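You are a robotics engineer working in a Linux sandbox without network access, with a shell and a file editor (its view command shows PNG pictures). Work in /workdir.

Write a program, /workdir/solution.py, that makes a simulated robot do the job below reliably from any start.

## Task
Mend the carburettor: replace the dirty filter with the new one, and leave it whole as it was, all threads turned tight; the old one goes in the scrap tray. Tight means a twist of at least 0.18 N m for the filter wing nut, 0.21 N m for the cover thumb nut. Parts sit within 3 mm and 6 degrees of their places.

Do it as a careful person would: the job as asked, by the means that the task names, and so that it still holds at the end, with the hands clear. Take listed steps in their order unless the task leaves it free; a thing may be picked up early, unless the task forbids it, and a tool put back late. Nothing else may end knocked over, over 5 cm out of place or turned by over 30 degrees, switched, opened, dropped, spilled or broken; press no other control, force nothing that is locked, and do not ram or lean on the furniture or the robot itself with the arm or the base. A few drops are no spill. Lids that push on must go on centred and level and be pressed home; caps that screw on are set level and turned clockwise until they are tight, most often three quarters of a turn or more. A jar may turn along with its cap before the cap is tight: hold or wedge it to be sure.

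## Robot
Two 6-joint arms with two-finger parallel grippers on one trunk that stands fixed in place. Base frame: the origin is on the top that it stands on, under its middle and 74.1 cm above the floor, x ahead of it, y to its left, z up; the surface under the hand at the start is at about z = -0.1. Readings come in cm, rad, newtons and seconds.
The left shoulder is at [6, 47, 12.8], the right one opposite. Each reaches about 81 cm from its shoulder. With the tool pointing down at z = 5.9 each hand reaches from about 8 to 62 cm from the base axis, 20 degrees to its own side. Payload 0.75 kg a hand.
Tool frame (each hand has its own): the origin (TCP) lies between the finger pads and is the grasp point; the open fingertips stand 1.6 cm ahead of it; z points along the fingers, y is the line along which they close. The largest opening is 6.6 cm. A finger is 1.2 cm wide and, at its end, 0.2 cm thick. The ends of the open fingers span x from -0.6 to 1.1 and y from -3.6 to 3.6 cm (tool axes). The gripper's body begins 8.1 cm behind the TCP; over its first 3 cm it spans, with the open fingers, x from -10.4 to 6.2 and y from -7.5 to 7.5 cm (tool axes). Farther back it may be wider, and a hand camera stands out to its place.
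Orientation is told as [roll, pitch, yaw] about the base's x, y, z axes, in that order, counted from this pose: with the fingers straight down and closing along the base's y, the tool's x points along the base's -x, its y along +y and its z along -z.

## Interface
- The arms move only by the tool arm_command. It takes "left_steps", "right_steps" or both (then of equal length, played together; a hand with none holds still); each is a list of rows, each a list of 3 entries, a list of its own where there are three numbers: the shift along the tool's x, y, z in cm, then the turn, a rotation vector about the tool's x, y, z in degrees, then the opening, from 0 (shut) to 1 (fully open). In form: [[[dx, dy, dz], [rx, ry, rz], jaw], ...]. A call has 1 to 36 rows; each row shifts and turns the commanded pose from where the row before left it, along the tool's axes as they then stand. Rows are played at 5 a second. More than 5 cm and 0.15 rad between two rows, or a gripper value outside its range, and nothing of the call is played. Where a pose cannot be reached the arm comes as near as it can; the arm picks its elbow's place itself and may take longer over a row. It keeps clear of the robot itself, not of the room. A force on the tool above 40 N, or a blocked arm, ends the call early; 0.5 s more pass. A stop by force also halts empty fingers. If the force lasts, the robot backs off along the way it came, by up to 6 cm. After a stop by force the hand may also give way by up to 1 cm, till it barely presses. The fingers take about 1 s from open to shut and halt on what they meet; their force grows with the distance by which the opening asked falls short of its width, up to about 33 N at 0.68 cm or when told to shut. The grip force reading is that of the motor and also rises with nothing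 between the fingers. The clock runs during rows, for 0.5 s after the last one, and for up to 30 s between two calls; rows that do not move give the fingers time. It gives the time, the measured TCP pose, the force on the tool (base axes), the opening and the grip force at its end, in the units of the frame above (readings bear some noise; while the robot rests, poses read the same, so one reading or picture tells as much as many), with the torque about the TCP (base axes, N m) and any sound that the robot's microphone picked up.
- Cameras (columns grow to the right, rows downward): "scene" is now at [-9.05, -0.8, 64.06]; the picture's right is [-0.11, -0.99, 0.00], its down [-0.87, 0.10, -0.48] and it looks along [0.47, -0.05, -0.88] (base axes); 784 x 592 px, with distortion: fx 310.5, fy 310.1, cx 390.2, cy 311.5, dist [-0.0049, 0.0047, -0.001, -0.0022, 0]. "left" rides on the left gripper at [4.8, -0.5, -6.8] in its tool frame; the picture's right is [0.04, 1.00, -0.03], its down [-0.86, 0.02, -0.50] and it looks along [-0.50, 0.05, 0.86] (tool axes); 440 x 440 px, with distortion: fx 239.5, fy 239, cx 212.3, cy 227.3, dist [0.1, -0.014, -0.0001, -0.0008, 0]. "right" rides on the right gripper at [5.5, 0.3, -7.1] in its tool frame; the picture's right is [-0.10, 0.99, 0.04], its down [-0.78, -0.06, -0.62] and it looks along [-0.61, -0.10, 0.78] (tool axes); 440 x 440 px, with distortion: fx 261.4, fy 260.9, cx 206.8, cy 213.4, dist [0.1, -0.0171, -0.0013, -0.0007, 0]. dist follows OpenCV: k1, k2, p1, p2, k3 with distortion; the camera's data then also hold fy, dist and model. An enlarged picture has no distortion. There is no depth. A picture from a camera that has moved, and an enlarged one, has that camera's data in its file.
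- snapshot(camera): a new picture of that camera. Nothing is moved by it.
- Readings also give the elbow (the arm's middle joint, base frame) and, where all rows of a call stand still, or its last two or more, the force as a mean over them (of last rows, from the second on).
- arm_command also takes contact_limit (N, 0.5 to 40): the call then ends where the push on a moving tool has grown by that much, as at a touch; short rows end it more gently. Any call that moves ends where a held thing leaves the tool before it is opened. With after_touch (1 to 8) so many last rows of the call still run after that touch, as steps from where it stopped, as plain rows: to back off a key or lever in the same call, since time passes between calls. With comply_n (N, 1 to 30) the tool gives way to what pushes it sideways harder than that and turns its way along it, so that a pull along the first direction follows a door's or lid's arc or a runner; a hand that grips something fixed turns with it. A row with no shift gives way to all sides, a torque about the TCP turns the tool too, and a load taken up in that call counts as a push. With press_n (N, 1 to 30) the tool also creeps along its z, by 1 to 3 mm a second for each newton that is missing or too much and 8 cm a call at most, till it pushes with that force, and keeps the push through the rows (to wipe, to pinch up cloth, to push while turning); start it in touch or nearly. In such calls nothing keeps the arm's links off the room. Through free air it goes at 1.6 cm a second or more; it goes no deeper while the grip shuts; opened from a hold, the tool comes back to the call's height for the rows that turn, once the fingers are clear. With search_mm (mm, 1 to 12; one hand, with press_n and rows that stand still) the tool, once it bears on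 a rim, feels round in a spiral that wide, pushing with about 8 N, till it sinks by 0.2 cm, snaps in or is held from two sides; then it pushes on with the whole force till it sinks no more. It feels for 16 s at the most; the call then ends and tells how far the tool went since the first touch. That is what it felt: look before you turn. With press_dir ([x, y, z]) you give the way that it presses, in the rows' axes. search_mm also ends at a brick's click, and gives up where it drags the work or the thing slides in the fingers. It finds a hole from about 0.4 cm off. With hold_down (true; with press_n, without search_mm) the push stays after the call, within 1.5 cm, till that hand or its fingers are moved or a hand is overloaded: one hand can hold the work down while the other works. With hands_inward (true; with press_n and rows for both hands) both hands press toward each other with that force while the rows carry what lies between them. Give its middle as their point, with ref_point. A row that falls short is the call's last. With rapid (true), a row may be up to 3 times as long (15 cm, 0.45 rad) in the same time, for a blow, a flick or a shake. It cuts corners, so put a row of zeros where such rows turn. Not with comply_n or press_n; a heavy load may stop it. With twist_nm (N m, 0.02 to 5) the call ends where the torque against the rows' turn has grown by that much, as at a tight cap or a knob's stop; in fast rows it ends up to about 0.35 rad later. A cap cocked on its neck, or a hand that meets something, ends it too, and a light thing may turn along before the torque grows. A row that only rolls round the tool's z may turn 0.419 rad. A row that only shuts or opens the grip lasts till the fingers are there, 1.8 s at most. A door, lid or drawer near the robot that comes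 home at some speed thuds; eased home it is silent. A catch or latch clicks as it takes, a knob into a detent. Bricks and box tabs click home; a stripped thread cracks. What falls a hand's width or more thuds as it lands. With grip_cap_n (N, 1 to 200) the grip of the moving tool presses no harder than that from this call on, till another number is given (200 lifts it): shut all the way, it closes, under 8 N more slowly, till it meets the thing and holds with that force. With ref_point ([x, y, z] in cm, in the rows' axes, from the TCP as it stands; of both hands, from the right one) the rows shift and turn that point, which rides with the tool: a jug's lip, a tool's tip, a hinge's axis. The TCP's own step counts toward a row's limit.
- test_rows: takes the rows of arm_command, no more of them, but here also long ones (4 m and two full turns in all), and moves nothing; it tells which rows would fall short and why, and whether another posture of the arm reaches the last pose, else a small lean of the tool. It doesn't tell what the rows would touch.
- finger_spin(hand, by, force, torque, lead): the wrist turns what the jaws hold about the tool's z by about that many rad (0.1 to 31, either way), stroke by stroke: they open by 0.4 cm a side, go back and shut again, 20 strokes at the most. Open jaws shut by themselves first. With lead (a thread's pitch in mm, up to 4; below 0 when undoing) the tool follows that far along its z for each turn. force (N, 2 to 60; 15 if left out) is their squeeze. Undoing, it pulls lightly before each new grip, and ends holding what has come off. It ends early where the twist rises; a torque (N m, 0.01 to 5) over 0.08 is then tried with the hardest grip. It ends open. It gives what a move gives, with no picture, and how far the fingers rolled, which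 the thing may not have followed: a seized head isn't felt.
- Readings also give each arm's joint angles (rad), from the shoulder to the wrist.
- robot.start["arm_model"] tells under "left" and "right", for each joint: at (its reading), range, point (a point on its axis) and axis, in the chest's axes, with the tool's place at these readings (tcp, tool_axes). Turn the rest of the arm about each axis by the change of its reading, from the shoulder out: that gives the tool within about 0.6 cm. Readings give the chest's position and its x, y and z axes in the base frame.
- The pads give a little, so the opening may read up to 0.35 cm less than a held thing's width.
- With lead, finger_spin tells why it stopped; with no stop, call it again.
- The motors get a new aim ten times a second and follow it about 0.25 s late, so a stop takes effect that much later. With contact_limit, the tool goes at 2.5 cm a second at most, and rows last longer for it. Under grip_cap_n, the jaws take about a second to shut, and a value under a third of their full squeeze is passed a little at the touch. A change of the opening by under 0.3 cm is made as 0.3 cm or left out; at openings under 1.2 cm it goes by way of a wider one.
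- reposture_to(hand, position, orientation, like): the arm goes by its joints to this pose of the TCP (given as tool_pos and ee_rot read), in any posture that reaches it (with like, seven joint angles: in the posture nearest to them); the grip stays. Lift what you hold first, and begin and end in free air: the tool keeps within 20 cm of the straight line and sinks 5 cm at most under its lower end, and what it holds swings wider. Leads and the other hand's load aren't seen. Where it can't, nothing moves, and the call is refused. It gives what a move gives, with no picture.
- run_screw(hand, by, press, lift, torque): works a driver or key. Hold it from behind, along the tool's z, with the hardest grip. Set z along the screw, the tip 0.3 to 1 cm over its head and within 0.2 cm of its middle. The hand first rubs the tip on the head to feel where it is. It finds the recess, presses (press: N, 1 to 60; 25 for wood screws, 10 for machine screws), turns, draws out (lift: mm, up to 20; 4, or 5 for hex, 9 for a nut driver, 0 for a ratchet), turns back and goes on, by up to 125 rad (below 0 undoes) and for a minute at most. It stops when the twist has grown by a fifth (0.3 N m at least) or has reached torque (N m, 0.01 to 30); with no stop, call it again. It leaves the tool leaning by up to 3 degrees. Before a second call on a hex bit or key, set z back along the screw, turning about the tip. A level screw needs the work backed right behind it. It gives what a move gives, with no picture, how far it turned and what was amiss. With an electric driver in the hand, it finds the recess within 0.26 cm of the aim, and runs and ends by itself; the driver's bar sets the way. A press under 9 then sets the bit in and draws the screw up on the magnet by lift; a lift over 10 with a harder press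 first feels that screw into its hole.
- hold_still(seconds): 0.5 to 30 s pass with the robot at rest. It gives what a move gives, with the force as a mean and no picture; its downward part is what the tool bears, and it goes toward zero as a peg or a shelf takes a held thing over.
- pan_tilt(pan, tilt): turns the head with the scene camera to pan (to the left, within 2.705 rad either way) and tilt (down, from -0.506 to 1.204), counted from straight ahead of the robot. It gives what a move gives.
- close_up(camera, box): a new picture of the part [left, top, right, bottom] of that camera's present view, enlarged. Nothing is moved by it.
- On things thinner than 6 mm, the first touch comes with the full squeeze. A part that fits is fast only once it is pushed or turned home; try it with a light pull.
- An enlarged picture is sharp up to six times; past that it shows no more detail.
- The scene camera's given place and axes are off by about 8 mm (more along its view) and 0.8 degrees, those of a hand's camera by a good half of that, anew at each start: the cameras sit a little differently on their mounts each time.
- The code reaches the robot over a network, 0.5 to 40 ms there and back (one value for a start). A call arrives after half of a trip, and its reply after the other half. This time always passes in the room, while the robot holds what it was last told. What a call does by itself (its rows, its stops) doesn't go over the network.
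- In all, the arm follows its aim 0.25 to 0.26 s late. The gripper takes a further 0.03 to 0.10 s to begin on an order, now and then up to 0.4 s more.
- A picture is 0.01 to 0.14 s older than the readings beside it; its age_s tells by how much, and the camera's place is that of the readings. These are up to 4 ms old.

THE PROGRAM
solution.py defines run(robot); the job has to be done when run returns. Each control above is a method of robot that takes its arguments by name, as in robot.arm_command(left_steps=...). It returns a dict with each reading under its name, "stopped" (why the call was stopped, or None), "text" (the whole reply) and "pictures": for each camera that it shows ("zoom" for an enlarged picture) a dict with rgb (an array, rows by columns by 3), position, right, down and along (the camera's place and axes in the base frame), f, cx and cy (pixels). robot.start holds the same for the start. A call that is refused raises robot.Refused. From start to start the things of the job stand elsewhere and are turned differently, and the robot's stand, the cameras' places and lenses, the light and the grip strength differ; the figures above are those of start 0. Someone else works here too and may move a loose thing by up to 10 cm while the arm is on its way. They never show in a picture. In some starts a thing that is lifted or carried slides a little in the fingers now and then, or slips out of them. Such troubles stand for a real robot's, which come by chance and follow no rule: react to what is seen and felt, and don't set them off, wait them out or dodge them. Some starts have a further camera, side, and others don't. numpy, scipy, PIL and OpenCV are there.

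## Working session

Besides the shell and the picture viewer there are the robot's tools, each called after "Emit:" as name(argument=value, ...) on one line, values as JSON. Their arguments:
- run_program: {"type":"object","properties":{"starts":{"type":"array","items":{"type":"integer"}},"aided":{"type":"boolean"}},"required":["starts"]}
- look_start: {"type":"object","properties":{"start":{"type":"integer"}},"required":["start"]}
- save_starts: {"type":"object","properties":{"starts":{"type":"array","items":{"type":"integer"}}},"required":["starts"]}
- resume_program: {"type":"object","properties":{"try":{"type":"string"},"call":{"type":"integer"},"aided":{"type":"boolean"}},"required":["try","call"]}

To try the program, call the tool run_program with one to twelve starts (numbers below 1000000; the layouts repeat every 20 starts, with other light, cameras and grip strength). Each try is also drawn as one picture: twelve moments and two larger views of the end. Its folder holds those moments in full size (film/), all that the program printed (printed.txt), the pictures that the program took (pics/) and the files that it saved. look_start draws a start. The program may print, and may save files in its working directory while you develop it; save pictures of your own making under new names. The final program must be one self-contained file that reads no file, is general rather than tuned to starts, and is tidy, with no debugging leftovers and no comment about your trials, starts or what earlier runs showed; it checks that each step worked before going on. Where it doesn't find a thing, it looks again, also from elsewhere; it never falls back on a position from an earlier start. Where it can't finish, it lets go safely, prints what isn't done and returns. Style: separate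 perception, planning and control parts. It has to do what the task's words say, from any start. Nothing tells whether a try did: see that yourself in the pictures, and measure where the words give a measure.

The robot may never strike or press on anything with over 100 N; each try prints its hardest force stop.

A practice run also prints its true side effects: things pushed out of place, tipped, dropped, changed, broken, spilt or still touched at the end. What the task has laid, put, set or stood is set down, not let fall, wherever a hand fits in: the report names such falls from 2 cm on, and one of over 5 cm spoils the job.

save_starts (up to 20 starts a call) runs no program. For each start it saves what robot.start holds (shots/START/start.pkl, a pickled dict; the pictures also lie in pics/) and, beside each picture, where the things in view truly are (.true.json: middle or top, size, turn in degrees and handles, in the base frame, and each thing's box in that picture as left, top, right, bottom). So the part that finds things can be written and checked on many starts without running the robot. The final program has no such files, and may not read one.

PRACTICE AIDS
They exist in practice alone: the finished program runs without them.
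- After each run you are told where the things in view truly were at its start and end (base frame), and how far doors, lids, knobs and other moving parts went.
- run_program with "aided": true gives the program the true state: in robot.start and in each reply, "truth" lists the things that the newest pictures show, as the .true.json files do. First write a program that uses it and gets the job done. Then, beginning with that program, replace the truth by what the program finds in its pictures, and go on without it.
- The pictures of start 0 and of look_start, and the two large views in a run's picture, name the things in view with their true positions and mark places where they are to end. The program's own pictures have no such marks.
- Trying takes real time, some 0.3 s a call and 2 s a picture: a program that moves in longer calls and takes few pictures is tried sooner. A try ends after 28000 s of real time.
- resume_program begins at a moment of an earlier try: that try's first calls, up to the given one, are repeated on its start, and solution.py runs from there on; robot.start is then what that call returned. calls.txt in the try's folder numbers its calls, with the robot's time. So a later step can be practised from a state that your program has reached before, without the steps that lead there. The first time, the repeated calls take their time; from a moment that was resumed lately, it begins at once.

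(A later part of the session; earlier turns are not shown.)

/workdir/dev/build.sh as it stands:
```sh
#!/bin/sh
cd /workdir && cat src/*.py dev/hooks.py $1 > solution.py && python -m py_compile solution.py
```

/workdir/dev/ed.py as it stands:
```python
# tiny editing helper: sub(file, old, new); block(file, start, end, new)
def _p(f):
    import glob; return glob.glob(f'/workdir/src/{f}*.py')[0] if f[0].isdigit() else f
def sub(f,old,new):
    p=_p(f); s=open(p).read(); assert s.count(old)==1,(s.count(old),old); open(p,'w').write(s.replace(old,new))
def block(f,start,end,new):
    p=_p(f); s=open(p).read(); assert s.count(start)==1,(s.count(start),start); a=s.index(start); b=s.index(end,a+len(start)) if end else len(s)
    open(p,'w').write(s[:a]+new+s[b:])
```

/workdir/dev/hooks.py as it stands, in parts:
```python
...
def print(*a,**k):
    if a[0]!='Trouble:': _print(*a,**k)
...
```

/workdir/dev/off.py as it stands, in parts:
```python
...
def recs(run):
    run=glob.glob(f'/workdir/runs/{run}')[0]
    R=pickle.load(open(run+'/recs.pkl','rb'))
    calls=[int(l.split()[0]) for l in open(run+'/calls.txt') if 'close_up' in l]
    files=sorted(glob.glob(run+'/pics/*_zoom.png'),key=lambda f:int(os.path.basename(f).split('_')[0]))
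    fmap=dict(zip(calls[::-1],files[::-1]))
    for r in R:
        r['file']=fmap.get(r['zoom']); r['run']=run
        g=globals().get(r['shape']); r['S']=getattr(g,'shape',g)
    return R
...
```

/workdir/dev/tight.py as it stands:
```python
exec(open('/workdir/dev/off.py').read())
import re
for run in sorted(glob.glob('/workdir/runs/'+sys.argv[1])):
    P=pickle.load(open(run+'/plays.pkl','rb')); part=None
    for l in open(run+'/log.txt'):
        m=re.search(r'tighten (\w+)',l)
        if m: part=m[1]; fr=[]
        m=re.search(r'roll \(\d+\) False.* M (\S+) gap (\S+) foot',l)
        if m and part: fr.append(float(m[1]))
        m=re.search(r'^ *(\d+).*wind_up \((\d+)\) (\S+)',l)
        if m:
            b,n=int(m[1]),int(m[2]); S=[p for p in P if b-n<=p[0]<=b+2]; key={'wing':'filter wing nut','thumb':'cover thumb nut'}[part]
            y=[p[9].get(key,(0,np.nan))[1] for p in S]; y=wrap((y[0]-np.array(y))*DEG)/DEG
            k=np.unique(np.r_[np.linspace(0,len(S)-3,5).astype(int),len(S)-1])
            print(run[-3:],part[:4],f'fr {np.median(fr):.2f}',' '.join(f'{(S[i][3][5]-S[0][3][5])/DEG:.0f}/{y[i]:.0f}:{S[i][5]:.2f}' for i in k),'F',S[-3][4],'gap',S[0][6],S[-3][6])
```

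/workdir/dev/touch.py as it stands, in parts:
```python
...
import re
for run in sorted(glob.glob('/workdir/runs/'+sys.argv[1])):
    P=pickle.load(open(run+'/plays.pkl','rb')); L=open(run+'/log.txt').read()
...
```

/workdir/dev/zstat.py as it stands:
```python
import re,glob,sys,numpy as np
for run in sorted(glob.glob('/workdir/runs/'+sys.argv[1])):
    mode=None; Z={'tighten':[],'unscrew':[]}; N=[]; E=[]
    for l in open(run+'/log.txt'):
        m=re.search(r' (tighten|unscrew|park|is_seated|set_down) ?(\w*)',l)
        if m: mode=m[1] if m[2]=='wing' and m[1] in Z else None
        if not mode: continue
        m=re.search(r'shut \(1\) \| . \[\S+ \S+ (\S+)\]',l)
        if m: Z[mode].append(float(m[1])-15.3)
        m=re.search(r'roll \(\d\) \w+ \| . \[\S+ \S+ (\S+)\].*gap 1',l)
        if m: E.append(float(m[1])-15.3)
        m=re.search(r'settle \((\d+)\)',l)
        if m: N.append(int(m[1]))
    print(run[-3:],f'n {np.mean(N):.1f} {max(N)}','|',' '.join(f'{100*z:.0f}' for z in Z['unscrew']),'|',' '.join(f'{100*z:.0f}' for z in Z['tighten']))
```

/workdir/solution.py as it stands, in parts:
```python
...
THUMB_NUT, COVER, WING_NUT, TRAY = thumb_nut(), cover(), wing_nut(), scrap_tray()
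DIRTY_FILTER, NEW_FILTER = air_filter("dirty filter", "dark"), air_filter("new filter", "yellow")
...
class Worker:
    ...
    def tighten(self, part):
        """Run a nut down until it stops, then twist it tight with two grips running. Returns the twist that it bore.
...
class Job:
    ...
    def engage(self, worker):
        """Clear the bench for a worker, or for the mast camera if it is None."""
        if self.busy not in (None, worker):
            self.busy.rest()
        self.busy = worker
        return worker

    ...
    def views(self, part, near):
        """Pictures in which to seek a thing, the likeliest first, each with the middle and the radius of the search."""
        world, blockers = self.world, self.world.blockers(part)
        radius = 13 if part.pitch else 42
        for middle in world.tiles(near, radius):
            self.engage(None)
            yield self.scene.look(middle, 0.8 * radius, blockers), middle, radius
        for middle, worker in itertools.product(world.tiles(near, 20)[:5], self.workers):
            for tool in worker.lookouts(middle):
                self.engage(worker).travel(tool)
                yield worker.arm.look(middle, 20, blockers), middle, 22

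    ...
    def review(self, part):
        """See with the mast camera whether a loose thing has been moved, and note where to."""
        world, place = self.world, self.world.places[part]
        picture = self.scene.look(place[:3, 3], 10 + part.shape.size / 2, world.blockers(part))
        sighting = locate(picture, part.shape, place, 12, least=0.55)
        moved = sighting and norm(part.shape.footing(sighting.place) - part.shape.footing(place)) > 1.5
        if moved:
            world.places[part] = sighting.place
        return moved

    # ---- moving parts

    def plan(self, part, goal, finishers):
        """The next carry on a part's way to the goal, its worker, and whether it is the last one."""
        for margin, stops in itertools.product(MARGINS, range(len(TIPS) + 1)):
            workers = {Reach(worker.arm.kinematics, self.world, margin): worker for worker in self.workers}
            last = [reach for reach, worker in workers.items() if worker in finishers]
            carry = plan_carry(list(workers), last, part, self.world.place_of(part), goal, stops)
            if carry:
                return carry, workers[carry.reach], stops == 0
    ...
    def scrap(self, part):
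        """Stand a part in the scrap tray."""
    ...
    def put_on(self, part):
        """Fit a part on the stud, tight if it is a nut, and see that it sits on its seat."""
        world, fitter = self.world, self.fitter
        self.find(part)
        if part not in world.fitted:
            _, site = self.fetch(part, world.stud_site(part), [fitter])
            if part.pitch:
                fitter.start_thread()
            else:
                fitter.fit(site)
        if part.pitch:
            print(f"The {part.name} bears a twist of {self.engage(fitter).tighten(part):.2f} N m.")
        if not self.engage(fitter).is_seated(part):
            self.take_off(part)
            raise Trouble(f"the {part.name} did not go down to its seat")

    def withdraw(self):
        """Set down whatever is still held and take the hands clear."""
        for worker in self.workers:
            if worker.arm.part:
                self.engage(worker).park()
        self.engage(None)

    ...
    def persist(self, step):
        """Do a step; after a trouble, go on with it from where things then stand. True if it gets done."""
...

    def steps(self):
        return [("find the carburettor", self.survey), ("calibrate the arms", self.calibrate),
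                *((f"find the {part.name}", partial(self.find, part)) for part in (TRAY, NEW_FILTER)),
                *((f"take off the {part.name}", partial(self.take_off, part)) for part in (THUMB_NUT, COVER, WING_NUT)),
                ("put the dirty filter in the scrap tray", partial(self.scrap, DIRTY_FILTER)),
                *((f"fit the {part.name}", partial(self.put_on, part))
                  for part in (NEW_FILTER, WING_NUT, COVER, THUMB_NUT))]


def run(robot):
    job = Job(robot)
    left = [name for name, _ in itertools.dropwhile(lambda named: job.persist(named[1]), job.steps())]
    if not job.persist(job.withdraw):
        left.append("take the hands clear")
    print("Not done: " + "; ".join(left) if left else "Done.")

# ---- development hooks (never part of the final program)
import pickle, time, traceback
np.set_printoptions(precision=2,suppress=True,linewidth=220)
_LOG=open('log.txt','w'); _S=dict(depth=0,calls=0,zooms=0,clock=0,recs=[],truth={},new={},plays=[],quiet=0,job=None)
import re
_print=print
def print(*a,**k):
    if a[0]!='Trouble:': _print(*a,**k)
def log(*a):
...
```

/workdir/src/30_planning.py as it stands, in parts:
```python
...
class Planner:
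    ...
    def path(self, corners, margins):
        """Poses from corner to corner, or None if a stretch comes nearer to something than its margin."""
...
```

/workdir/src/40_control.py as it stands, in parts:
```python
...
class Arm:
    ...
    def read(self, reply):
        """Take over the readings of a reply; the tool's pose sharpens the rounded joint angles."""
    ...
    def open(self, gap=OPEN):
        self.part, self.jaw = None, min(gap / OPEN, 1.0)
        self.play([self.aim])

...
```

```bash
cd /workdir && python dev/tight.py '047_*' | sed 's/ F \[.*\]//' | awk '{print $1,$2,$4,$(NF-4),$NF}' | paste - - - - ; python dev/zstat.py '047_*'; grep -h -B1 -A0 "is_seated" runs/047_start21[12]/log.txt | head -0; for r in runs/047_*; do grep -A4 is_seated $r/log.txt | grep locate | sed 's/.*#[0-9]* //; s/\] \[.*//' | paste -s -d' '; done
```

```text
211 wing 0.13 10/4:0.53 1.4	211 wing 0.13 12/3:0.60 1.5	211 thum 0.11 5/4:0.50 2.86	211 thum 0.11 4/2:0.59 2.86
212 wing 0.11 7/4:0.50 1.4	212 wing 0.11 12/3:0.55 1.5	212 thum 0.13 7/5:0.49 2.86	212 thum 0.13 2/1:0.54 2.87
213 wing 0.11 7/4:0.55 1.4	213 wing 0.11 2/1:0.53 1.4	213 thum 0.14 10/8:0.59 2.85	213 thum 0.14 2/0:0.55 2.85
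214 wing 0.10 7/4:0.47 1.4	214 wing 0.10 8/1:0.47 1.48	214 thum 0.09 21/8:0.52 2.86	214 thum 0.09 4/1:0.56 2.86
215 wing 0.11 7/5:0.49 1.41	215 wing 0.11 10/1:0.51 1.48	215 thum 0.12 5/4:0.52 2.85	215 thum 0.12 2/1:0.51 2.85
216 wing 0.09 5/4:0.44 1.41	216 wing 0.09 4/2:0.53 1.41	216 thum 0.13 3/2:0.57 3.08	216 thum 0.13 1/2:0.62 3.06
217 wing 0.10 8/3:0.45 1.4	217 wing 0.10 2/2:0.52 1.41	217 thum 0.11 8/6:0.53 2.86	217 thum 0.11 4/1:0.53 2.86
218 wing 0.11 7/5:0.48 1.4	218 wing 0.11 12/2:0.54 1.5	218 thum 0.11 7/5:0.53 2.86	218 thum 0.11 1/2:0.58 2.86
219 wing 0.11 10/4:0.51 1.41	219 wing 0.11 7/1:0.50 1.48	219 thum 0.10 5/3:0.50 2.87	219 thum 0.10 2/2:0.46 2.87
220 wing 0.13 9/5:0.48 1.4	220 wing 0.13 2/1:0.57 1.4	220 thum 0.12 5/4:0.49 2.86	220 thum 0.12 1/1:0.54 2.86
225 wing 0.11 9/5:0.50 1.42	225 wing 0.11 11/2:0.55 1.48	225 thum 0.11 25/4:0.49 2.87	225 thum 0.11 2/1:0.47 3.07
228 wing 0.12 39/39:0.11 1.37	228 wing 0.12 6/3:0.49 1.4	228 wing 0.12 13/3:0.57 1.51	228 thum 0.14 7/5:0.54 2.86
228 thum 0.14 2/2:0.56 2.86			
211 n 3.9 11 | -1 22 9 19 23 19 13 5 12 34 31 37 41 | 26 21 17 15 26 21 15 6 25 18 26 7
212 n 4.4 16 | 13 14 13 11 21 27 24 10 16 31 37 40 57 | 31 33 24 28 21 11 26 16 28 24 18 16
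213 n 3.9 14 | 10 20 28 22 8 13 17 31 20 55 46 | 18 10 9 21 24 21 19 7 7 29 13 10
214 n 3.0 8 | 6 20 24 22 18 18 15 13 25 34 36 54 46 | 36 26 22 26 23 7 18 10 14 13 26 4
215 n 4.2 16 | 22 26 6 19 21 16 27 32 25 25 39 46 44 | 56 48 42 39 34 31 17 16 10 23 18 9
216 n 2.8 9 | 5 9 15 15 12 13 25 14 15 20 32 40 63 | 20 15 12 28 10 14 24 15 23 17 14 4
217 n 4.8 14 | 11 30 -1 2 5 30 40 44 47 22 48 | 19 17 14 5 27 11 25 23 31 31 28 20
218 n 3.2 7 | 18 13 6 14 7 10 11 13 25 28 40 36 49 | 40 23 40 26 11 14 24 6 3 6 13 10
219 n 3.2 11 | 18 20 17 14 10 14 18 13 14 20 31 37 44 | 28 37 31 13 25 17 16 19 26 14 30 8
220 n 2.7 7 | 8 14 3 5 11 4 14 8 15 44 54 31 39 | 20 16 8 18 15 8 17 3 15 9 10 5
225 n 3.7 14 | 14 2 17 12 7 5 11 16 42 36 44 | 7 24 9 10 16 13 10 13 6 12 25 6
228 n 3.6 9 | 22 8 16 2 0 2 26 36 23 45 23 64 | 42 30 29 9 7 9 1 29 1 34 19 8
NEW_FILTER 0.82 d [0.12 -0.12 -0.12 WING_NUT 0.66 d [0.01 0. -0.02 COVER 0.89 d [0.05 -0.14 -0.06 THUMB_NUT 0.78 d [0. 0.02 -0.07
NEW_FILTER 0.86 d [-0.05 -0.09 -0.05 WING_NUT 0.65 d [-0.05 -0.04 -0.02 COVER 0.90 d [-0.03 -0.05 0.04 THUMB_NUT 0.75 d [-0.04 -0.02 0.01
NEW_FILTER 0.80 d [0.03 -0.13 -0.1 WING_NUT 0.66 d [0.01 -0. -0.02 COVER 0.88 d [0.06 -0.04 -0.03 THUMB_NUT 0.78 d [0.02 -0. -0.14
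NEW_FILTER 0.79 d [0.05 0.07 -0.09 WING_NUT 0.67 d [0.02 0.04 -0.04 COVER 0.88 d [0.02 -0.13 -0.04 THUMB_NUT 0.75 d [0. 0.06 0.04
NEW_FILTER 0.80 d [0.02 0.01 0. WING_NUT 0.72 d [0.01 0.03 0.13 COVER 0.88 d [-0.02 0.07 0.1 THUMB_NUT 0.79 d [-0.01 0.01 0.13
NEW_FILTER 0.82 d [0.04 -0.12 -0.06 WING_NUT 0.69 d [-0. 0. 0.04 COVER 0.90 d [0.03 -0.08 -0.01 THUMB_NUT 0.79 d [0.03 0.01 0.03
NEW_FILTER 0.86 d [-0.01 -0.02 -0.12 WING_NUT 0.66 d [-0.01 -0.02 -0.02 COVER 0.85 d [-0.02 -0.08 0.01 THUMB_NUT 0.79 d [0. -0.02 -0.02
NEW_FILTER 0.77 d [0.04 0.03 0.08 WING_NUT 0.64 d [0. -0.01 0.15 COVER 0.89 d [0.04 -0.01 0.12 THUMB_NUT 0.77 d [0.01 -0.02 0.14
NEW_FILTER 0.74 d [-0.03 0.04 -0.12 WING_NUT 0.67 d [-0.01 -0.05 -0.05 COVER 0.89 d [-0.08 -0.06 -0.1 THUMB_NUT 0.79 d [-0. -0.03 -0.04
NEW_FILTER 0.80 d [0.04 0.03 -0.05 WING_NUT 0.67 d [0. 0.02 0.02 COVER 0.86 d [0.01 -0.08 -0.01 THUMB_NUT 0.76 d [-0.02 0.02 0.08
NEW_FILTER 0.80 d [0.09 -0.07 -0.14 WING_NUT 0.69 d [0.07 -0.06 -0.05 COVER 0.89 d [0.11 -0.01 -0.09 THUMB_NUT 0.77 d [0. 0. -0.03
NEW_FILTER 0.75 d [0.04 0.11 -0. WING_NUT 0.79 d [0.02 -0.04 0.03 COVER 0.81 d [-0.04 -0.02 0.08 THUMB_NUT 0.78 d [0.03 -0.02 0.03
```

```bash
cd /workdir && cp -r src backup/src_047 && cat dev/t_dist.py; nproc; for r in 047_start212 047_start216 047_start220 047_start228 045_start155; do grep -h -A3 "!! .*Dropped" runs/$r/log.txt | cut -c1-170 | head -2; done
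```

```text
__name__='x'; exec(open('/workdir/dev/t_plan.py').read())
import collections
rng=np.random.default_rng(int(sys.argv[2])); mode=sys.argv[1]; C=collections.Counter(); t0=time.time()
while time.time()-t0<float(sys.argv[3]):
    i=rng.integers(20); j=make(i); w=j.world; S=j.steps()[4:]
    k=rng.integers(3 if mode=='move' else 4,8); part=[TRAY,NEW_FILTER,WING_NUT,COVER,THUMB_NUT][k-3]
    for n,s in S[:k]: s()
    f0=w.places[part][:3,3]; ri=0
    for _ in range(100):
        f=f0+rng.uniform(4,10)*heading(rng.uniform(0,7))
        if mode=='drop': f=f0+(w.axis-f0)*rng.random()+rng.uniform(0,8)*heading(rng.uniform(0,7))
        if j.fitter.reach.planner(part,PLATE).distances(f[None]+.5*UP)[0]>part.shape.size/2+1: break
    if mode=='drop': ri=rng.integers(len(part.rests(f)))
    w.places[part]=pose(f,rng.uniform(0,7)*UP*(part is not TRAY))@pose(-f)@(part.rests(f)[ri] if mode=='drop' else nudged(w.places[part],f-f0))
    j.engage(None); LOG.clear(); t=time.process_time()
    try:
        for n,s in S[k:]: s()
        C[part.name,int(ri),'ok']+=1
    except Trouble as e:
        C[part.name,int(ri),'FAIL']+=1
        print(i,part.name,ri,f[:2],'axis',round(norm(f-w.axis),1),'easel',round(apply(inverse(w.leaflet),f)[0],1),*LOG[:6],e,f'{time.process_time()-t:.0f}s',flush=True)
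print(sorted(C.items()))
2
 156  344    !! take Dropped the cover slipped from the fingers <T cover [11.0, 5.3, 13.2] y-97 t6>
 156  344 back_off
 150  314    !! take Dropped the cover slipped from the fingers <T cover [28.8, 10.6, 13.1] y-95 t5>
 150  314 back_off
 564  938    !! take Dropped the cover slipped from the fingers <T cover [5.5, 21.8, 4.5] y-112 t0>
 564  938 back_off
 144  272     !! travel Dropped the thumb nut slipped from the fingers <T thumb [29.7, -1.1, 19.1] y-27 t0>
 144  272 back_off
 612  994     !! travel Dropped the cover slipped from the fingers <T cover [27.3, 36.3, 4.3] y-62 t0>
 612  994 back_off
```

```bash
cd /workdir && python - <<'E'
exec(open('dev/off.py').read())
R=recs('047_start220')
F=[r['file'] for r in R if r['shape'] in('COVER','CARBURETTOR') and r['file']]
F=list(dict.fromkeys(F)); print(len(F))
ims=[cv2.resize(cv2.imread(f),(400,400)) for f in [F[i] for i in (0,3,6,-6,-4,-1)]]
cv2.imwrite('/tmp/m.png',np.vstack([np.hstack(ims[:3]),np.hstack(ims[3:])]))
E
```

```text
30
```

View /tmp/m.png

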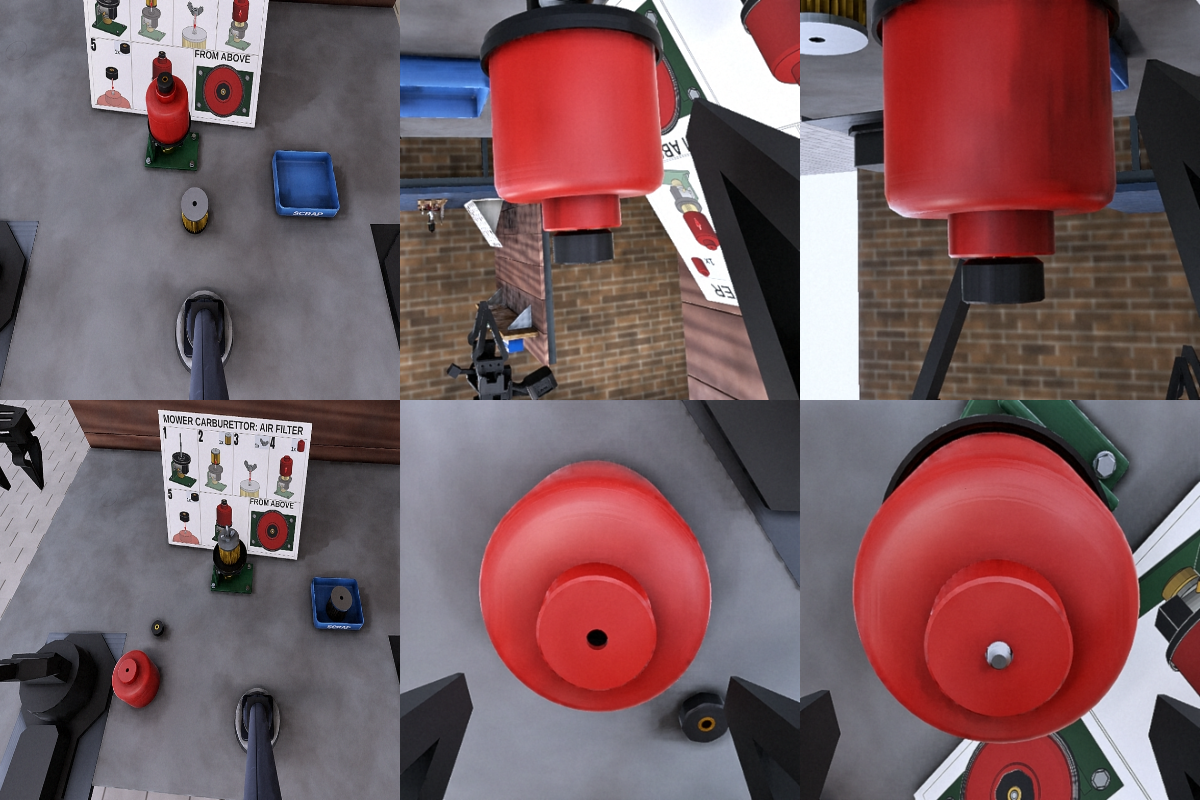

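```bash
cd /workdir && grep -l -i crack runs/*/log.txt runs/*/calls.txt 2>/dev/null | head; grep -h SOUND runs/04[5-7]*/log.txt | cut -c11-120 | sed 's/^ *//' | sort | uniq -c | head; python - <<'E'
exec(open('dev/ed.py').read())
sub('50','''            print(f"The {part.name} bears a twist of {self.engage(fitter).tighten(part):.2f} N m.")
''','''            twist = self.engage(fitter).tighten(part)
            print(f"The {part.name} is tight: it bore a twist of {twist:.2f} N m.")
''')
sub('50','''    # ---- moving parts
''','''    def look_over(self):
        """Take the hands clear and see how the loose things stand."""
        self.engage(None)
        for part in self.world.places:
            self.review(part)

    # ---- moving parts
''')
sub('50','''        self.engage(None)
        for part in self.world.places:
            self.review(part)
        self.upset = False
''','''        self.look_over()
        self.upset = False
''')
sub('50','''    def withdraw(self):''','''    def check_scrap(self, part):
        """See that a part is still in the tray, and put it back if it is not."""
        self.look_over()
        self.scrap(part)

    def withdraw(self):''')
block('50','    def steps(self):','','''    def steps(self):
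        """The steps of the job in their order, as (name, action) pairs."""
        def each(verb, action, *parts):
            return [(f"{verb} the {part.name}", partial(action, part)) for part in parts]

        return [("find the carburettor", self.survey),
                ("calibrate the arms", self.calibrate),
                *each("find", self.find, TRAY, NEW_FILTER),
                *each("take off", self.take_off, THUMB_NUT, COVER, WING_NUT),
                *each("scrap", self.scrap, DIRTY_FILTER),
                *each("fit", self.put_on, NEW_FILTER, WING_NUT, COVER, THUMB_NUT),
                *each("check on", self.check_scrap, DIRTY_FILTER)]


def run(robot):
    job = Job(robot)
    steps = job.steps()
    while steps and job.persist(steps[0][1]):
        del steps[0]
    undone = [name for name, _ in steps]
    if not job.persist(job.withdraw):
        undone.append("take the hands clear")
    print("Not done: " + "; ".join(undone) if undone else "Done.")
''')
E
python dev/lint.py; cat src/*.py > solution.py; python -m py_compile solution.py; tail -50 solution.py
```

```text
nodoc wing_nut; nodoc run; 1820 lines
                self.engage(worker).park()
        self.engage(None)

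    # ---- the order of the work

    def regroup(self):
        """After a trouble, take the hand clear and see how things stand."""
        if self.busy:
            self.busy.back_off()
        self.look_over()
        self.upset = False

    def persist(self, step):
        """Do a step; after a trouble, go on with it from where things then stand. True if it gets done."""
        for _ in range(self.TRIES):
            try:
                if self.upset:
                    self.regroup()
                step()
                return True
            except self.troubles as trouble:
                print("Trouble:", trouble)
                self.upset = True
                if isinstance(trouble, Dropped):
                    self.world.miss(trouble.part, trouble.position)
        return False

    def steps(self):
        """The steps of the job in their order, as (name, action) pairs."""
        def each(verb, action, *parts):
            return [(f"{verb} the {part.name}", partial(action, part)) for part in parts]

        return [("find the carburettor", self.survey),
                ("calibrate the arms", self.calibrate),
                *each("find", self.find, TRAY, NEW_FILTER),
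                *each("take off", self.take_off, THUMB_NUT, COVER, WING_NUT),
                *each("scrap", self.scrap, DIRTY_FILTER),
                *each("fit", self.put_on, NEW_FILTER, WING_NUT, COVER, THUMB_NUT),
                *each("check on", self.check_scrap, DIRTY_FILTER)]


def run(robot):
    job = Job(robot)
    steps = job.steps()
    while steps and job.persist(steps[0][1]):
        del steps[0]
    undone = [name for name, _ in steps]
    if not job.persist(job.withdraw):
        undone.append("take the hands clear")
    print("Not done: " + "; ".join(undone) if undone else "Done.")
```

Emit:
run_program(starts=[1001,1002,1003,1004,1005,1006,1007,1008,1009,1010,1011,1012])

```text
start 1001: the program ran to its end; ended at 1186 s after 744 calls; force stops 0; side effects: none; picture: runs/048_start1001/film.png
truly, at the start (base frame, cm): new filter middle [32.0, -2.8, 2.4], turned 103.0 degrees; filter cover middle [27.9, 12.6, 12.9], turned -83.0 degrees; cover thumb nut middle [27.9, 12.6, 18.5], turned 136.0 degrees; scrap tray top [25.8, -15.5, -0.1], turned -65.0 degrees; scrap tray middle [25.8, -15.5, 1.1], turned -65.0 degrees; leaflet middle [49.1, 25.4, 12.8], turned -79.0 degrees
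truly, at the end (base frame, cm): new filter middle [28.0, 12.6, 11.2], turned 147.0 degrees; filter cover middle [28.0, 12.7, 12.9], turned -83.0 degrees; cover thumb nut middle [27.9, 12.6, 18.3], turned 33.0 degrees; dirty filter middle [27.0, -15.9, 2.8], turned -96.0 degrees; scrap tray top [25.9, -15.7, -0.1], turned -65.0 degrees; leaflet middle [49.1, 25.4, 12.8], turned -79.0 degrees; scrap tray middle [25.9, -15.7, 1.1], turned -65.0 degrees
The wing nut is tight: it bore a twist of 0.36 N m.
The thumb nut is tight: it bore a twist of 0.37 N m.
Done.

start 1002: the program ran to its end; ended at 1113 s after 668 calls; force stops 0; side effects: none; picture: runs/048_start1002/film.png
truly, at the start (base frame, cm): new filter middle [29.7, -1.9, 2.3], turned -44.0 degrees; filter cover middle [18.1, 6.9, 12.9], turned -86.0 degrees; cover thumb nut middle [18.1, 6.9, 18.3], turned -86.0 degrees; scrap tray top [21.4, -15.1, -0.2], turned 180.0 degrees; leaflet middle [48.8, 12.1, 12.7], turned -90.0 degrees; scrap tray middle [21.4, -15.1, 1.0], turned 180.0 degrees
truly, at the end (base frame, cm): new filter middle [18.1, 6.8, 11.1], turned -54.0 degrees; filter cover middle [18.0, 6.8, 12.8], turned 16.0 degrees; cover thumb nut middle [18.1, 6.9, 18.2], turned 96.0 degrees; dirty filter middle [21.7, -15.3, 2.7], turned -89.0 degrees; scrap tray top [21.4, -15.2, -0.2], turned 180.0 degrees
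The wing nut is tight: it bore a twist of 0.50 N m.
The thumb nut is tight: it bore a twist of 0.37 N m.
Done.

start 1003: the program ran to its end; ended at 1240 s after 780 calls; force stops 0; side effects: none; picture: runs/048_start1003/film.png
truly, at the start (base frame, cm): new filter middle [20.4, 6.4, 2.2], turned 52.0 degrees; filter cover middle [30.2, 13.1, 12.7], turned -85.0 degrees; cover thumb nut middle [30.2, 13.1, 18.1], turned -85.0 degrees; scrap tray top [32.5, -11.8, -0.3], turned -171.0 degrees; leaflet middle [53.0, 1.7, 12.6], turned -88.0 degrees; scrap tray middle [32.5, -11.8, 0.9], turned -171.0 degrees
truly, at the end (base frame, cm): new filter middle [30.2, 13.0, 11.0], turned 109.0 degrees; filter cover middle [30.2, 13.1, 12.7], turned -85.0 degrees; cover thumb nut middle [30.2, 13.1, 18.1], turned 172.0 degrees; dirty filter middle [32.3, -12.2, 2.6], turned -97.0 degrees; scrap tray top [32.5, -11.9, -0.3], turned -171.0 degrees
The wing nut is tight: it bore a twist of 0.40 N m.
The thumb nut is tight: it bore a twist of 0.38 N m.
Done.

start 1004: the program ran to its end; ended at 1250 s after 793 calls; force stops 0; side effects: none; picture: runs/048_start1004/film.png
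truly, at the start (base frame, cm): new filter middle [33.1, -1.1, 2.2], turned -160.0 degrees; filter cover middle [32.7, 11.5, 12.7], turned -87.0 degrees; cover thumb nut middle [32.7, 11.5, 18.1], turned 28.0 degrees; scrap tray top [25.2, -19.3, -0.3], turned -85.0 degrees; scrap tray middle [25.2, -19.3, 0.9], turned -85.0 degrees; leaflet middle [56.1, 19.6, 12.6], turned -78.0 degrees
truly, at the end (base frame, cm): new filter middle [32.7, 11.5, 11.0], turned 77.0 degrees; filter cover middle [32.7, 11.4, 12.7], turned -87.0 degrees; cover thumb nut middle [32.7, 11.5, 18.1], turned -50.0 degrees; dirty filter middle [25.2, -19.7, 2.6], turned -107.0 degrees; scrap tray top [25.2, -19.3, -0.3], turned -85.0 degrees; scrap tray middle [25.2, -19.3, 0.9], turned -85.0 degrees; leaflet middle [56.1, 19.6, 12.6], turned -78.0 degrees
The wing nut is tight: it bore a twist of 0.42 N m.
The thumb nut is tight: it bore a twist of 0.41 N m.
Done.

start 1005: the program ran to its end; ended at 1194 s after 783 calls; force stops 0; side effects: none; picture: runs/048_start1005/film.png
truly, at the start (base frame, cm): new filter middle [30.7, -8.7, 2.6], turned 88.0 degrees; filter cover middle [28.4, 9.1, 13.1], turned -89.0 degrees; cover thumb nut middle [28.4, 9.1, 18.7], turned 148.0 degrees; scrap tray top [20.7, -21.4, 0.1], turned -95.0 degrees; scrap tray middle [20.7, -21.4, 1.3], turned -95.0 degrees; leaflet middle [60.2, 0.6, 13.0], turned -86.0 degrees
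truly, at the end (base frame, cm): filter cover middle [28.5, 9.0, 13.1], turned -89.0 degrees; cover thumb nut middle [28.4, 9.1, 18.5], turned 123.0 degrees; dirty filter middle [19.6, -21.2, 3.0], turned -136.0 degrees; scrap tray middle [20.8, -21.3, 1.3], turned -95.0 degrees
The wing nut is tight: it bore a twist of 0.35 N m.
The thumb nut is tight: it bore a twist of 0.39 N m.
Done.

start 1006: the program ran to its end; ended at 1220 s after 742 calls; force stops 0; side effects: none; picture: runs/048_start1006/film.png
truly, at the start (base frame, cm): new filter middle [32.5, -6.6, 2.4], turned -30.0 degrees; filter cover middle [22.9, 12.1, 12.9], turned -89.0 degrees; cover thumb nut middle [22.9, 12.1, 18.3], turned -89.0 degrees; scrap tray top [18.4, -17.0, -0.1], turned -94.0 degrees; scrap tray middle [18.4, -17.0, 1.1], turned -94.0 degrees; leaflet middle [49.9, 3.2, 12.8], turned -85.0 degrees
truly, at the end (base frame, cm): new filter middle [22.9, 12.0, 11.2], turned -30.0 degrees; filter cover middle [22.9, 12.0, 12.9], turned -84.0 degrees; cover thumb nut middle [22.9, 12.1, 18.3], turned 142.0 degrees; dirty filter middle [18.7, -18.5, 2.8], turned -81.0 degrees; scrap tray top [18.5, -17.1, -0.1], turned -94.0 degrees; scrap tray middle [18.5, -17.1, 1.1], turned -94.0 degrees
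The wing nut is tight: it bore a twist of 0.49 N m.
The thumb nut is tight: it bore a twist of 0.36 N m.
Done.

start 1007: the program ran to its end; ended at 1226 s after 751 calls; force stops 0; side effects: none; picture: runs/048_start1007/film.png
truly, at the start (base frame, cm): new filter middle [24.2, 3.3, 2.1], turned -90.0 degrees; filter cover middle [29.1, 12.2, 12.6], turned -83.0 degrees; cover thumb nut middle [29.1, 12.2, 18.1], turned 156.0 degrees; scrap tray top [27.5, -18.4, -0.4], turned -79.0 degrees; leaflet middle [56.8, 2.7, 12.5], turned -89.0 degrees; scrap tray middle [27.5, -18.4, 0.8], turned -79.0 degrees
truly, at the end (base frame, cm): new filter middle [29.2, 12.2, 10.9], turned -39.0 degrees; filter cover middle [29.1, 12.2, 12.6], turned -83.0 degrees; cover thumb nut middle [29.1, 12.2, 18.0], turned 86.0 degrees; dirty filter middle [26.7, -17.8, 2.5], turned -99.0 degrees; scrap tray top [27.5, -18.6, -0.4], turned -79.0 degrees; scrap tray middle [27.5, -18.6, 0.8], turned -79.0 degrees
The wing nut is tight: it bore a twist of 0.37 N m.
The thumb nut is tight: it bore a twist of 0.36 N m.
Done.

start 1008: the program ran to its end; ended at 1289 s after 829 calls; force stops 0; side effects: none; picture: runs/048_start1008/film.png
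truly, at the start (base frame, cm): new filter middle [37.3, -25.3, 2.6], turned -153.0 degrees; filter cover middle [29.7, -1.1, 13.1], turned -96.0 degrees; cover thumb nut middle [29.7, -1.1, 18.6], turned -146.0 degrees; scrap tray top [18.4, -30.8, 0.1], turned -106.0 degrees; scrap tray middle [18.4, -30.8, 1.3], turned -106.0 degrees
truly, at the end (base frame, cm): filter cover middle [29.7, -1.1, 13.1], turned -98.0 degrees; cover thumb nut middle [29.7, -1.1, 18.5], turned 147.0 degrees; dirty filter middle [18.1, -30.9, 3.0], turned -149.0 degrees; scrap tray top [18.5, -30.7, 0.1], turned -106.0 degrees; scrap tray middle [18.5, -30.7, 1.3], turned -106.0 degrees
Trouble: the dirty filter slipped from the fingers
Trouble: the new filter is not where it was
The wing nut is tight: it bore a twist of 0.41 N m.
The thumb nut is tight: it bore a twist of 0.36 N m.
Done.

start 1009: the program ran to its end; ended at 1205 s after 726 calls; force stops 0; side effects: none; picture: runs/048_start1009/film.png
truly, at the start (base frame, cm): new filter middle [30.1, -7.1, 2.7], turned 85.0 degrees; filter cover middle [24.6, 12.0, 13.2], turned -93.0 degrees; cover thumb nut middle [24.6, 12.0, 18.7], turned -10.0 degrees; scrap tray top [15.8, -19.3, 0.2], turned -102.0 degrees; scrap tray middle [15.8, -19.3, 1.4], turned -102.0 degrees; leaflet middle [53.6, 8.5, 13.1], turned -96.0 degrees
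truly, at the end (base frame, cm): new filter middle [24.6, 12.1, 11.5], turned 91.0 degrees; filter cover middle [24.6, 12.0, 13.2], turned -93.0 degrees; cover thumb nut middle [24.6, 12.0, 18.6], turned -149.0 degrees; dirty filter middle [15.6, -19.4, 3.1], turned -92.0 degrees; scrap tray top [15.8, -19.5, 0.2], turned -102.0 degrees; scrap tray middle [15.8, -19.5, 1.4], turned -102.0 degrees
The wing nut is tight: it bore a twist of 0.40 N m.
The thumb nut is tight: it bore a twist of 0.36 N m.
Done.

start 1010: the program ran to its end; ended at 1307 s after 793 calls; force stops 0; side effects: none; picture: runs/048_start1010/film.png
truly, at the start (base frame, cm): new filter middle [31.0, 4.5, 2.1], turned 163.0 degrees; filter cover middle [20.6, 7.1, 12.6], turned -92.0 degrees; cover thumb nut middle [20.6, 7.1, 18.2], turned 145.0 degrees; scrap tray top [14.9, -8.4, -0.4], turned 109.0 degrees; leaflet middle [49.0, -1.2, 12.5], turned -83.0 degrees; scrap tray middle [14.9, -8.4, 0.8], turned 109.0 degrees
truly, at the end (base frame, cm): new filter middle [20.7, 7.1, 10.9], turned 113.0 degrees; filter cover middle [20.6, 7.1, 12.6], turned -92.0 degrees; cover thumb nut middle [20.6, 7.1, 18.0], turned 115.0 degrees; dirty filter middle [15.7, -8.7, 2.5], turned -142.0 degrees; scrap tray top [15.0, -8.5, -0.4], turned 109.0 degrees
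The wing nut is tight: it bore a twist of 0.36 N m.
The thumb nut is tight: it bore a twist of 0.41 N m.
Done.

start 1011: the program ran to its end; ended at 1246 s after 793 calls; force stops 0; side effects: none; picture: runs/048_start1011/film.png
truly, at the start (base frame, cm): new filter middle [18.1, 7.8, 2.8], turned 167.0 degrees; filter cover middle [29.2, 11.8, 13.3], turned -83.0 degrees; cover thumb nut middle [29.2, 11.8, 18.8], turned 98.0 degrees; scrap tray top [38.1, -11.5, 0.3], turned 63.0 degrees; leaflet middle [57.5, 19.6, 13.1], turned -82.0 degrees
truly, at the end (base frame, cm): new filter middle [29.1, 11.8, 11.6], turned 126.0 degrees; filter cover middle [29.1, 11.8, 13.3], turned -83.0 degrees; cover thumb nut middle [29.2, 11.8, 18.7], turned 82.0 degrees; dirty filter middle [37.4, -12.1, 3.2], turned -89.0 degrees; scrap tray top [38.2, -11.5, 0.3], turned 63.0 degrees; leaflet middle [57.5, 19.6, 13.1], turned -82.0 degrees
Trouble: the fingers missed the wing nut
The wing nut is tight: it bore a twist of 0.41 N m.
The thumb nut is tight: it bore a twist of 0.38 N m.
Done.

start 1012: the program ran to its end; ended at 1305 s after 821 calls; force stops 0; side effects: none; picture: runs/048_start1012/film.png
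truly, at the start (base frame, cm): new filter middle [3.0, 13.8, 2.3], turned -144.0 degrees; filter cover middle [11.5, 5.3, 12.8], turned -90.0 degrees; cover thumb nut middle [11.5, 5.3, 18.3], turned 54.0 degrees; scrap tray top [3.7, -25.0, -0.2], turned -90.0 degrees; leaflet middle [37.9, 4.6, 12.6], turned -90.0 degrees; scrap tray middle [3.7, -25.0, 1.0], turned -90.0 degrees
truly, at the end (base frame, cm): new filter middle [11.5, 5.2, 11.1], turned -172.0 degrees; filter cover middle [11.5, 5.2, 12.8], turned -98.0 degrees; cover thumb nut middle [11.5, 5.3, 18.2], turned 10.0 degrees; dirty filter middle [3.8, -24.2, 2.7], turned -18.0 degrees; scrap tray top [3.7, -25.0, -0.2], turned -90.0 degrees
The wing nut is tight: it bore a twist of 0.37 N m.
Trouble: the cover is not where it was
The thumb nut is tight: it bore a twist of 0.40 N m.
Done.
```

```bash
cd /workdir && cp solution.py backup/final_048.py && cp -r src backup/src_048 && ls runs/048_start1011 runs/048_start1011/pics | head -20; head -5 runs/048_start1011/calls.txt | cut -c1-250; cat runs/048_start1011/printed.txt; grep -n "close_up" runs/048_start1011/calls.txt | cut -c1-70 | awk '{printf "%s ", $0; if (NR%3==0) print ""}' | cut -c1-220
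```

```text
runs/048_start1011:
calls.txt
film
film.png
pics
printed.txt
solution.py

runs/048_start1011/pics:
000_left.json
000_left.png
000_right.json
000_right.png
000_scene.json
000_scene.png
007_zoom.json
007_zoom.png
008_zoom.json
008_zoom.png
011_zoom.json
1 0.7 s reposture_to
2 5.0 s arm_command
3 5.8 s reposture_to
4 6.6 s arm_command
5 7.7 s pan_tilt
Trouble: the fingers missed the wing nut
The wing nut is tight: it bore a twist of 0.41 N m.
The thumb nut is tight: it bore a twist of 0.38 N m.
Done.
6:6 7.7 s close_up 7:7 9.2 s close_up 9:9 16.1 s close_up 
11:11 21.5 s close_up 13:13 24.6 s close_up 15:15 28.7 s close_up 
18:18 39.6 s close_up 20:20 44.5 s close_up 24:24 61.7 s close_up 
26:26 68.5 s close_up 29:29 78.8 s close_up 32:32 92.2 s close_up 
52:52 124.9 s close_up 54:54 128.8 s close_up 56:56 131.6 s close_up 
58:58 134.2 s close_up 60:60 137.4 s close_up 62:62 140.7 s close_up 
64:64 142.8 s close_up 67:67 153.7 s close_up 68:68 156.6 s close_up 
70:70 163.6 s close_up 123:123 259.5 s close_up 139:139 276.3 s close_up 
145:145 292.3 s close_up 160:160 308.0 s close_up 322:322 512.1 s close_up 
335:335 529.3 s close_up 342:342 545.9 s close_up 343:343 545.9 s close_up 
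345:345 547.1 s close_up 361:361 559.4 s close_up 364:364 572.9 s close_up 
367:367 582.9 s close_up 369:369 584.2 s close_up 375:375 595.9 s close_up 
411:411 621.0 s close_up 416:416 625.5 s close_up 418:418 631.8 s close_up 
428:428 656.0 s close_up 429:429 656.4 s close_up 430:430 657.1 s close_up 
431:431 657.2 s close_up 432:432 659.3 s close_up 435:435 672.2 s close_up 
437:437 675.5 s close_up 446:446 702.3 s close_up 477:477 723.8 s close_up 
487:487 752.5 s close_up 603:603 959.3 s close_up 605:605 964.3 s close_up 
611:611 976.6 s close_up 666:666 1015.2 s close_up 671:671 1020.0 s close_up 
673:673 1024.8 s close_up 680:680 1047.5 s close_up 691:691 1054.7 s close_up 
701:701 1081.1 s close_up 790:790 1239.6 s close_up 792:792 1246.0 s close_up 
793:793 1246.5 s close_up 
```

```bash
cd /workdir && sed -n 416,447p runs/048_start1011/calls.txt | paste - - - -; cat > dev/zooms.py <<'E'
# zooms.py RUN COLS SIZE call... : montage of the close-ups at these calls of a run without hooks
import sys,glob,os,cv2,numpy as np
run=glob.glob('/workdir/runs/'+sys.argv[1])[0]; cols,S=int(sys.argv[2]),int(sys.argv[3])
calls=[int(l.split()[0]) for l in open(run+'/calls.txt') if 'close_up' in l]
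files=sorted(glob.glob(run+'/pics/*_zoom.png'),key=lambda f:int(os.path.basename(f).split('_')[0])); F=dict(zip(calls[::-1],files[::-1]))
ims=[]
for c in map(int,sys.argv[4:]):
    im=cv2.resize(cv2.imread(F[c]),(S,S)); cv2.putText(im,str(c),(4,S-8),0,.7,(0,255,255),2); ims.append(im)
while len(ims)%cols: ims.append(ims[0]*0)
cv2.imwrite('/tmp/m.png',np.vstack([np.hstack(ims[i:i+cols]) for i in range(0,len(ims),cols)]))
E
python dev/zooms.py 048_start1011 3 380 322 418 431 432 435 437
```

```text
416 625.5 s close_up	417 631.7 s arm_command	418 631.8 s close_up	419 635.8 s arm_command
420 636.7 s arm_command	421 637.5 s arm_command	422 639.0 s arm_command	423 639.7 s arm_command
424 641.2 s arm_command	425 643.3 s arm_command	426 651.0 s arm_command	427 655.9 s arm_command
428 656.0 s close_up	429 656.4 s close_up	430 657.1 s close_up	431 657.2 s close_up
432 659.3 s close_up	433 667.2 s arm_command	434 672.2 s arm_command	435 672.2 s close_up
436 675.5 s arm_command	437 675.5 s close_up	438 679.5 s arm_command	439 680.5 s arm_command
440 681.5 s arm_command	441 682.8 s arm_command	442 684.9 s arm_command	443 692.6 s arm_command
444 700.4 s arm_command	445 702.3 s arm_command	446 702.3 s close_up	447 703.0 s arm_command
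```

View /tmp/m.png

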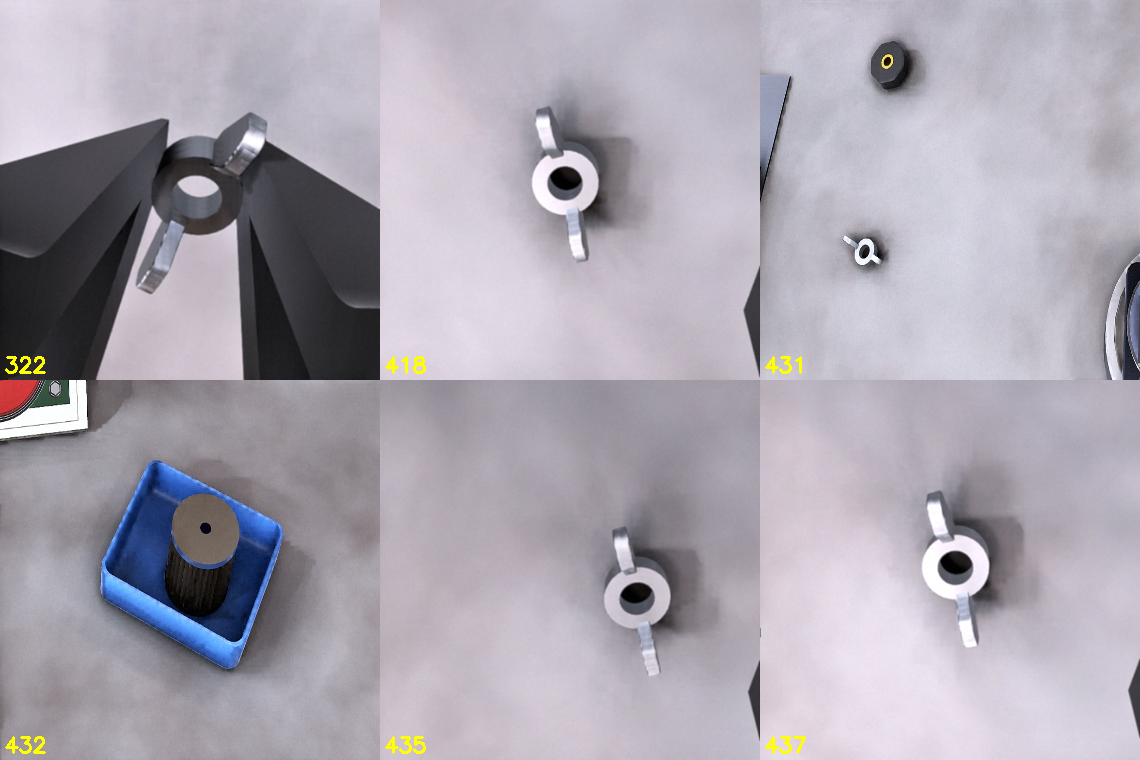

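```bash
cd /workdir && sh dev/build.sh
```

```text
(no output)
```

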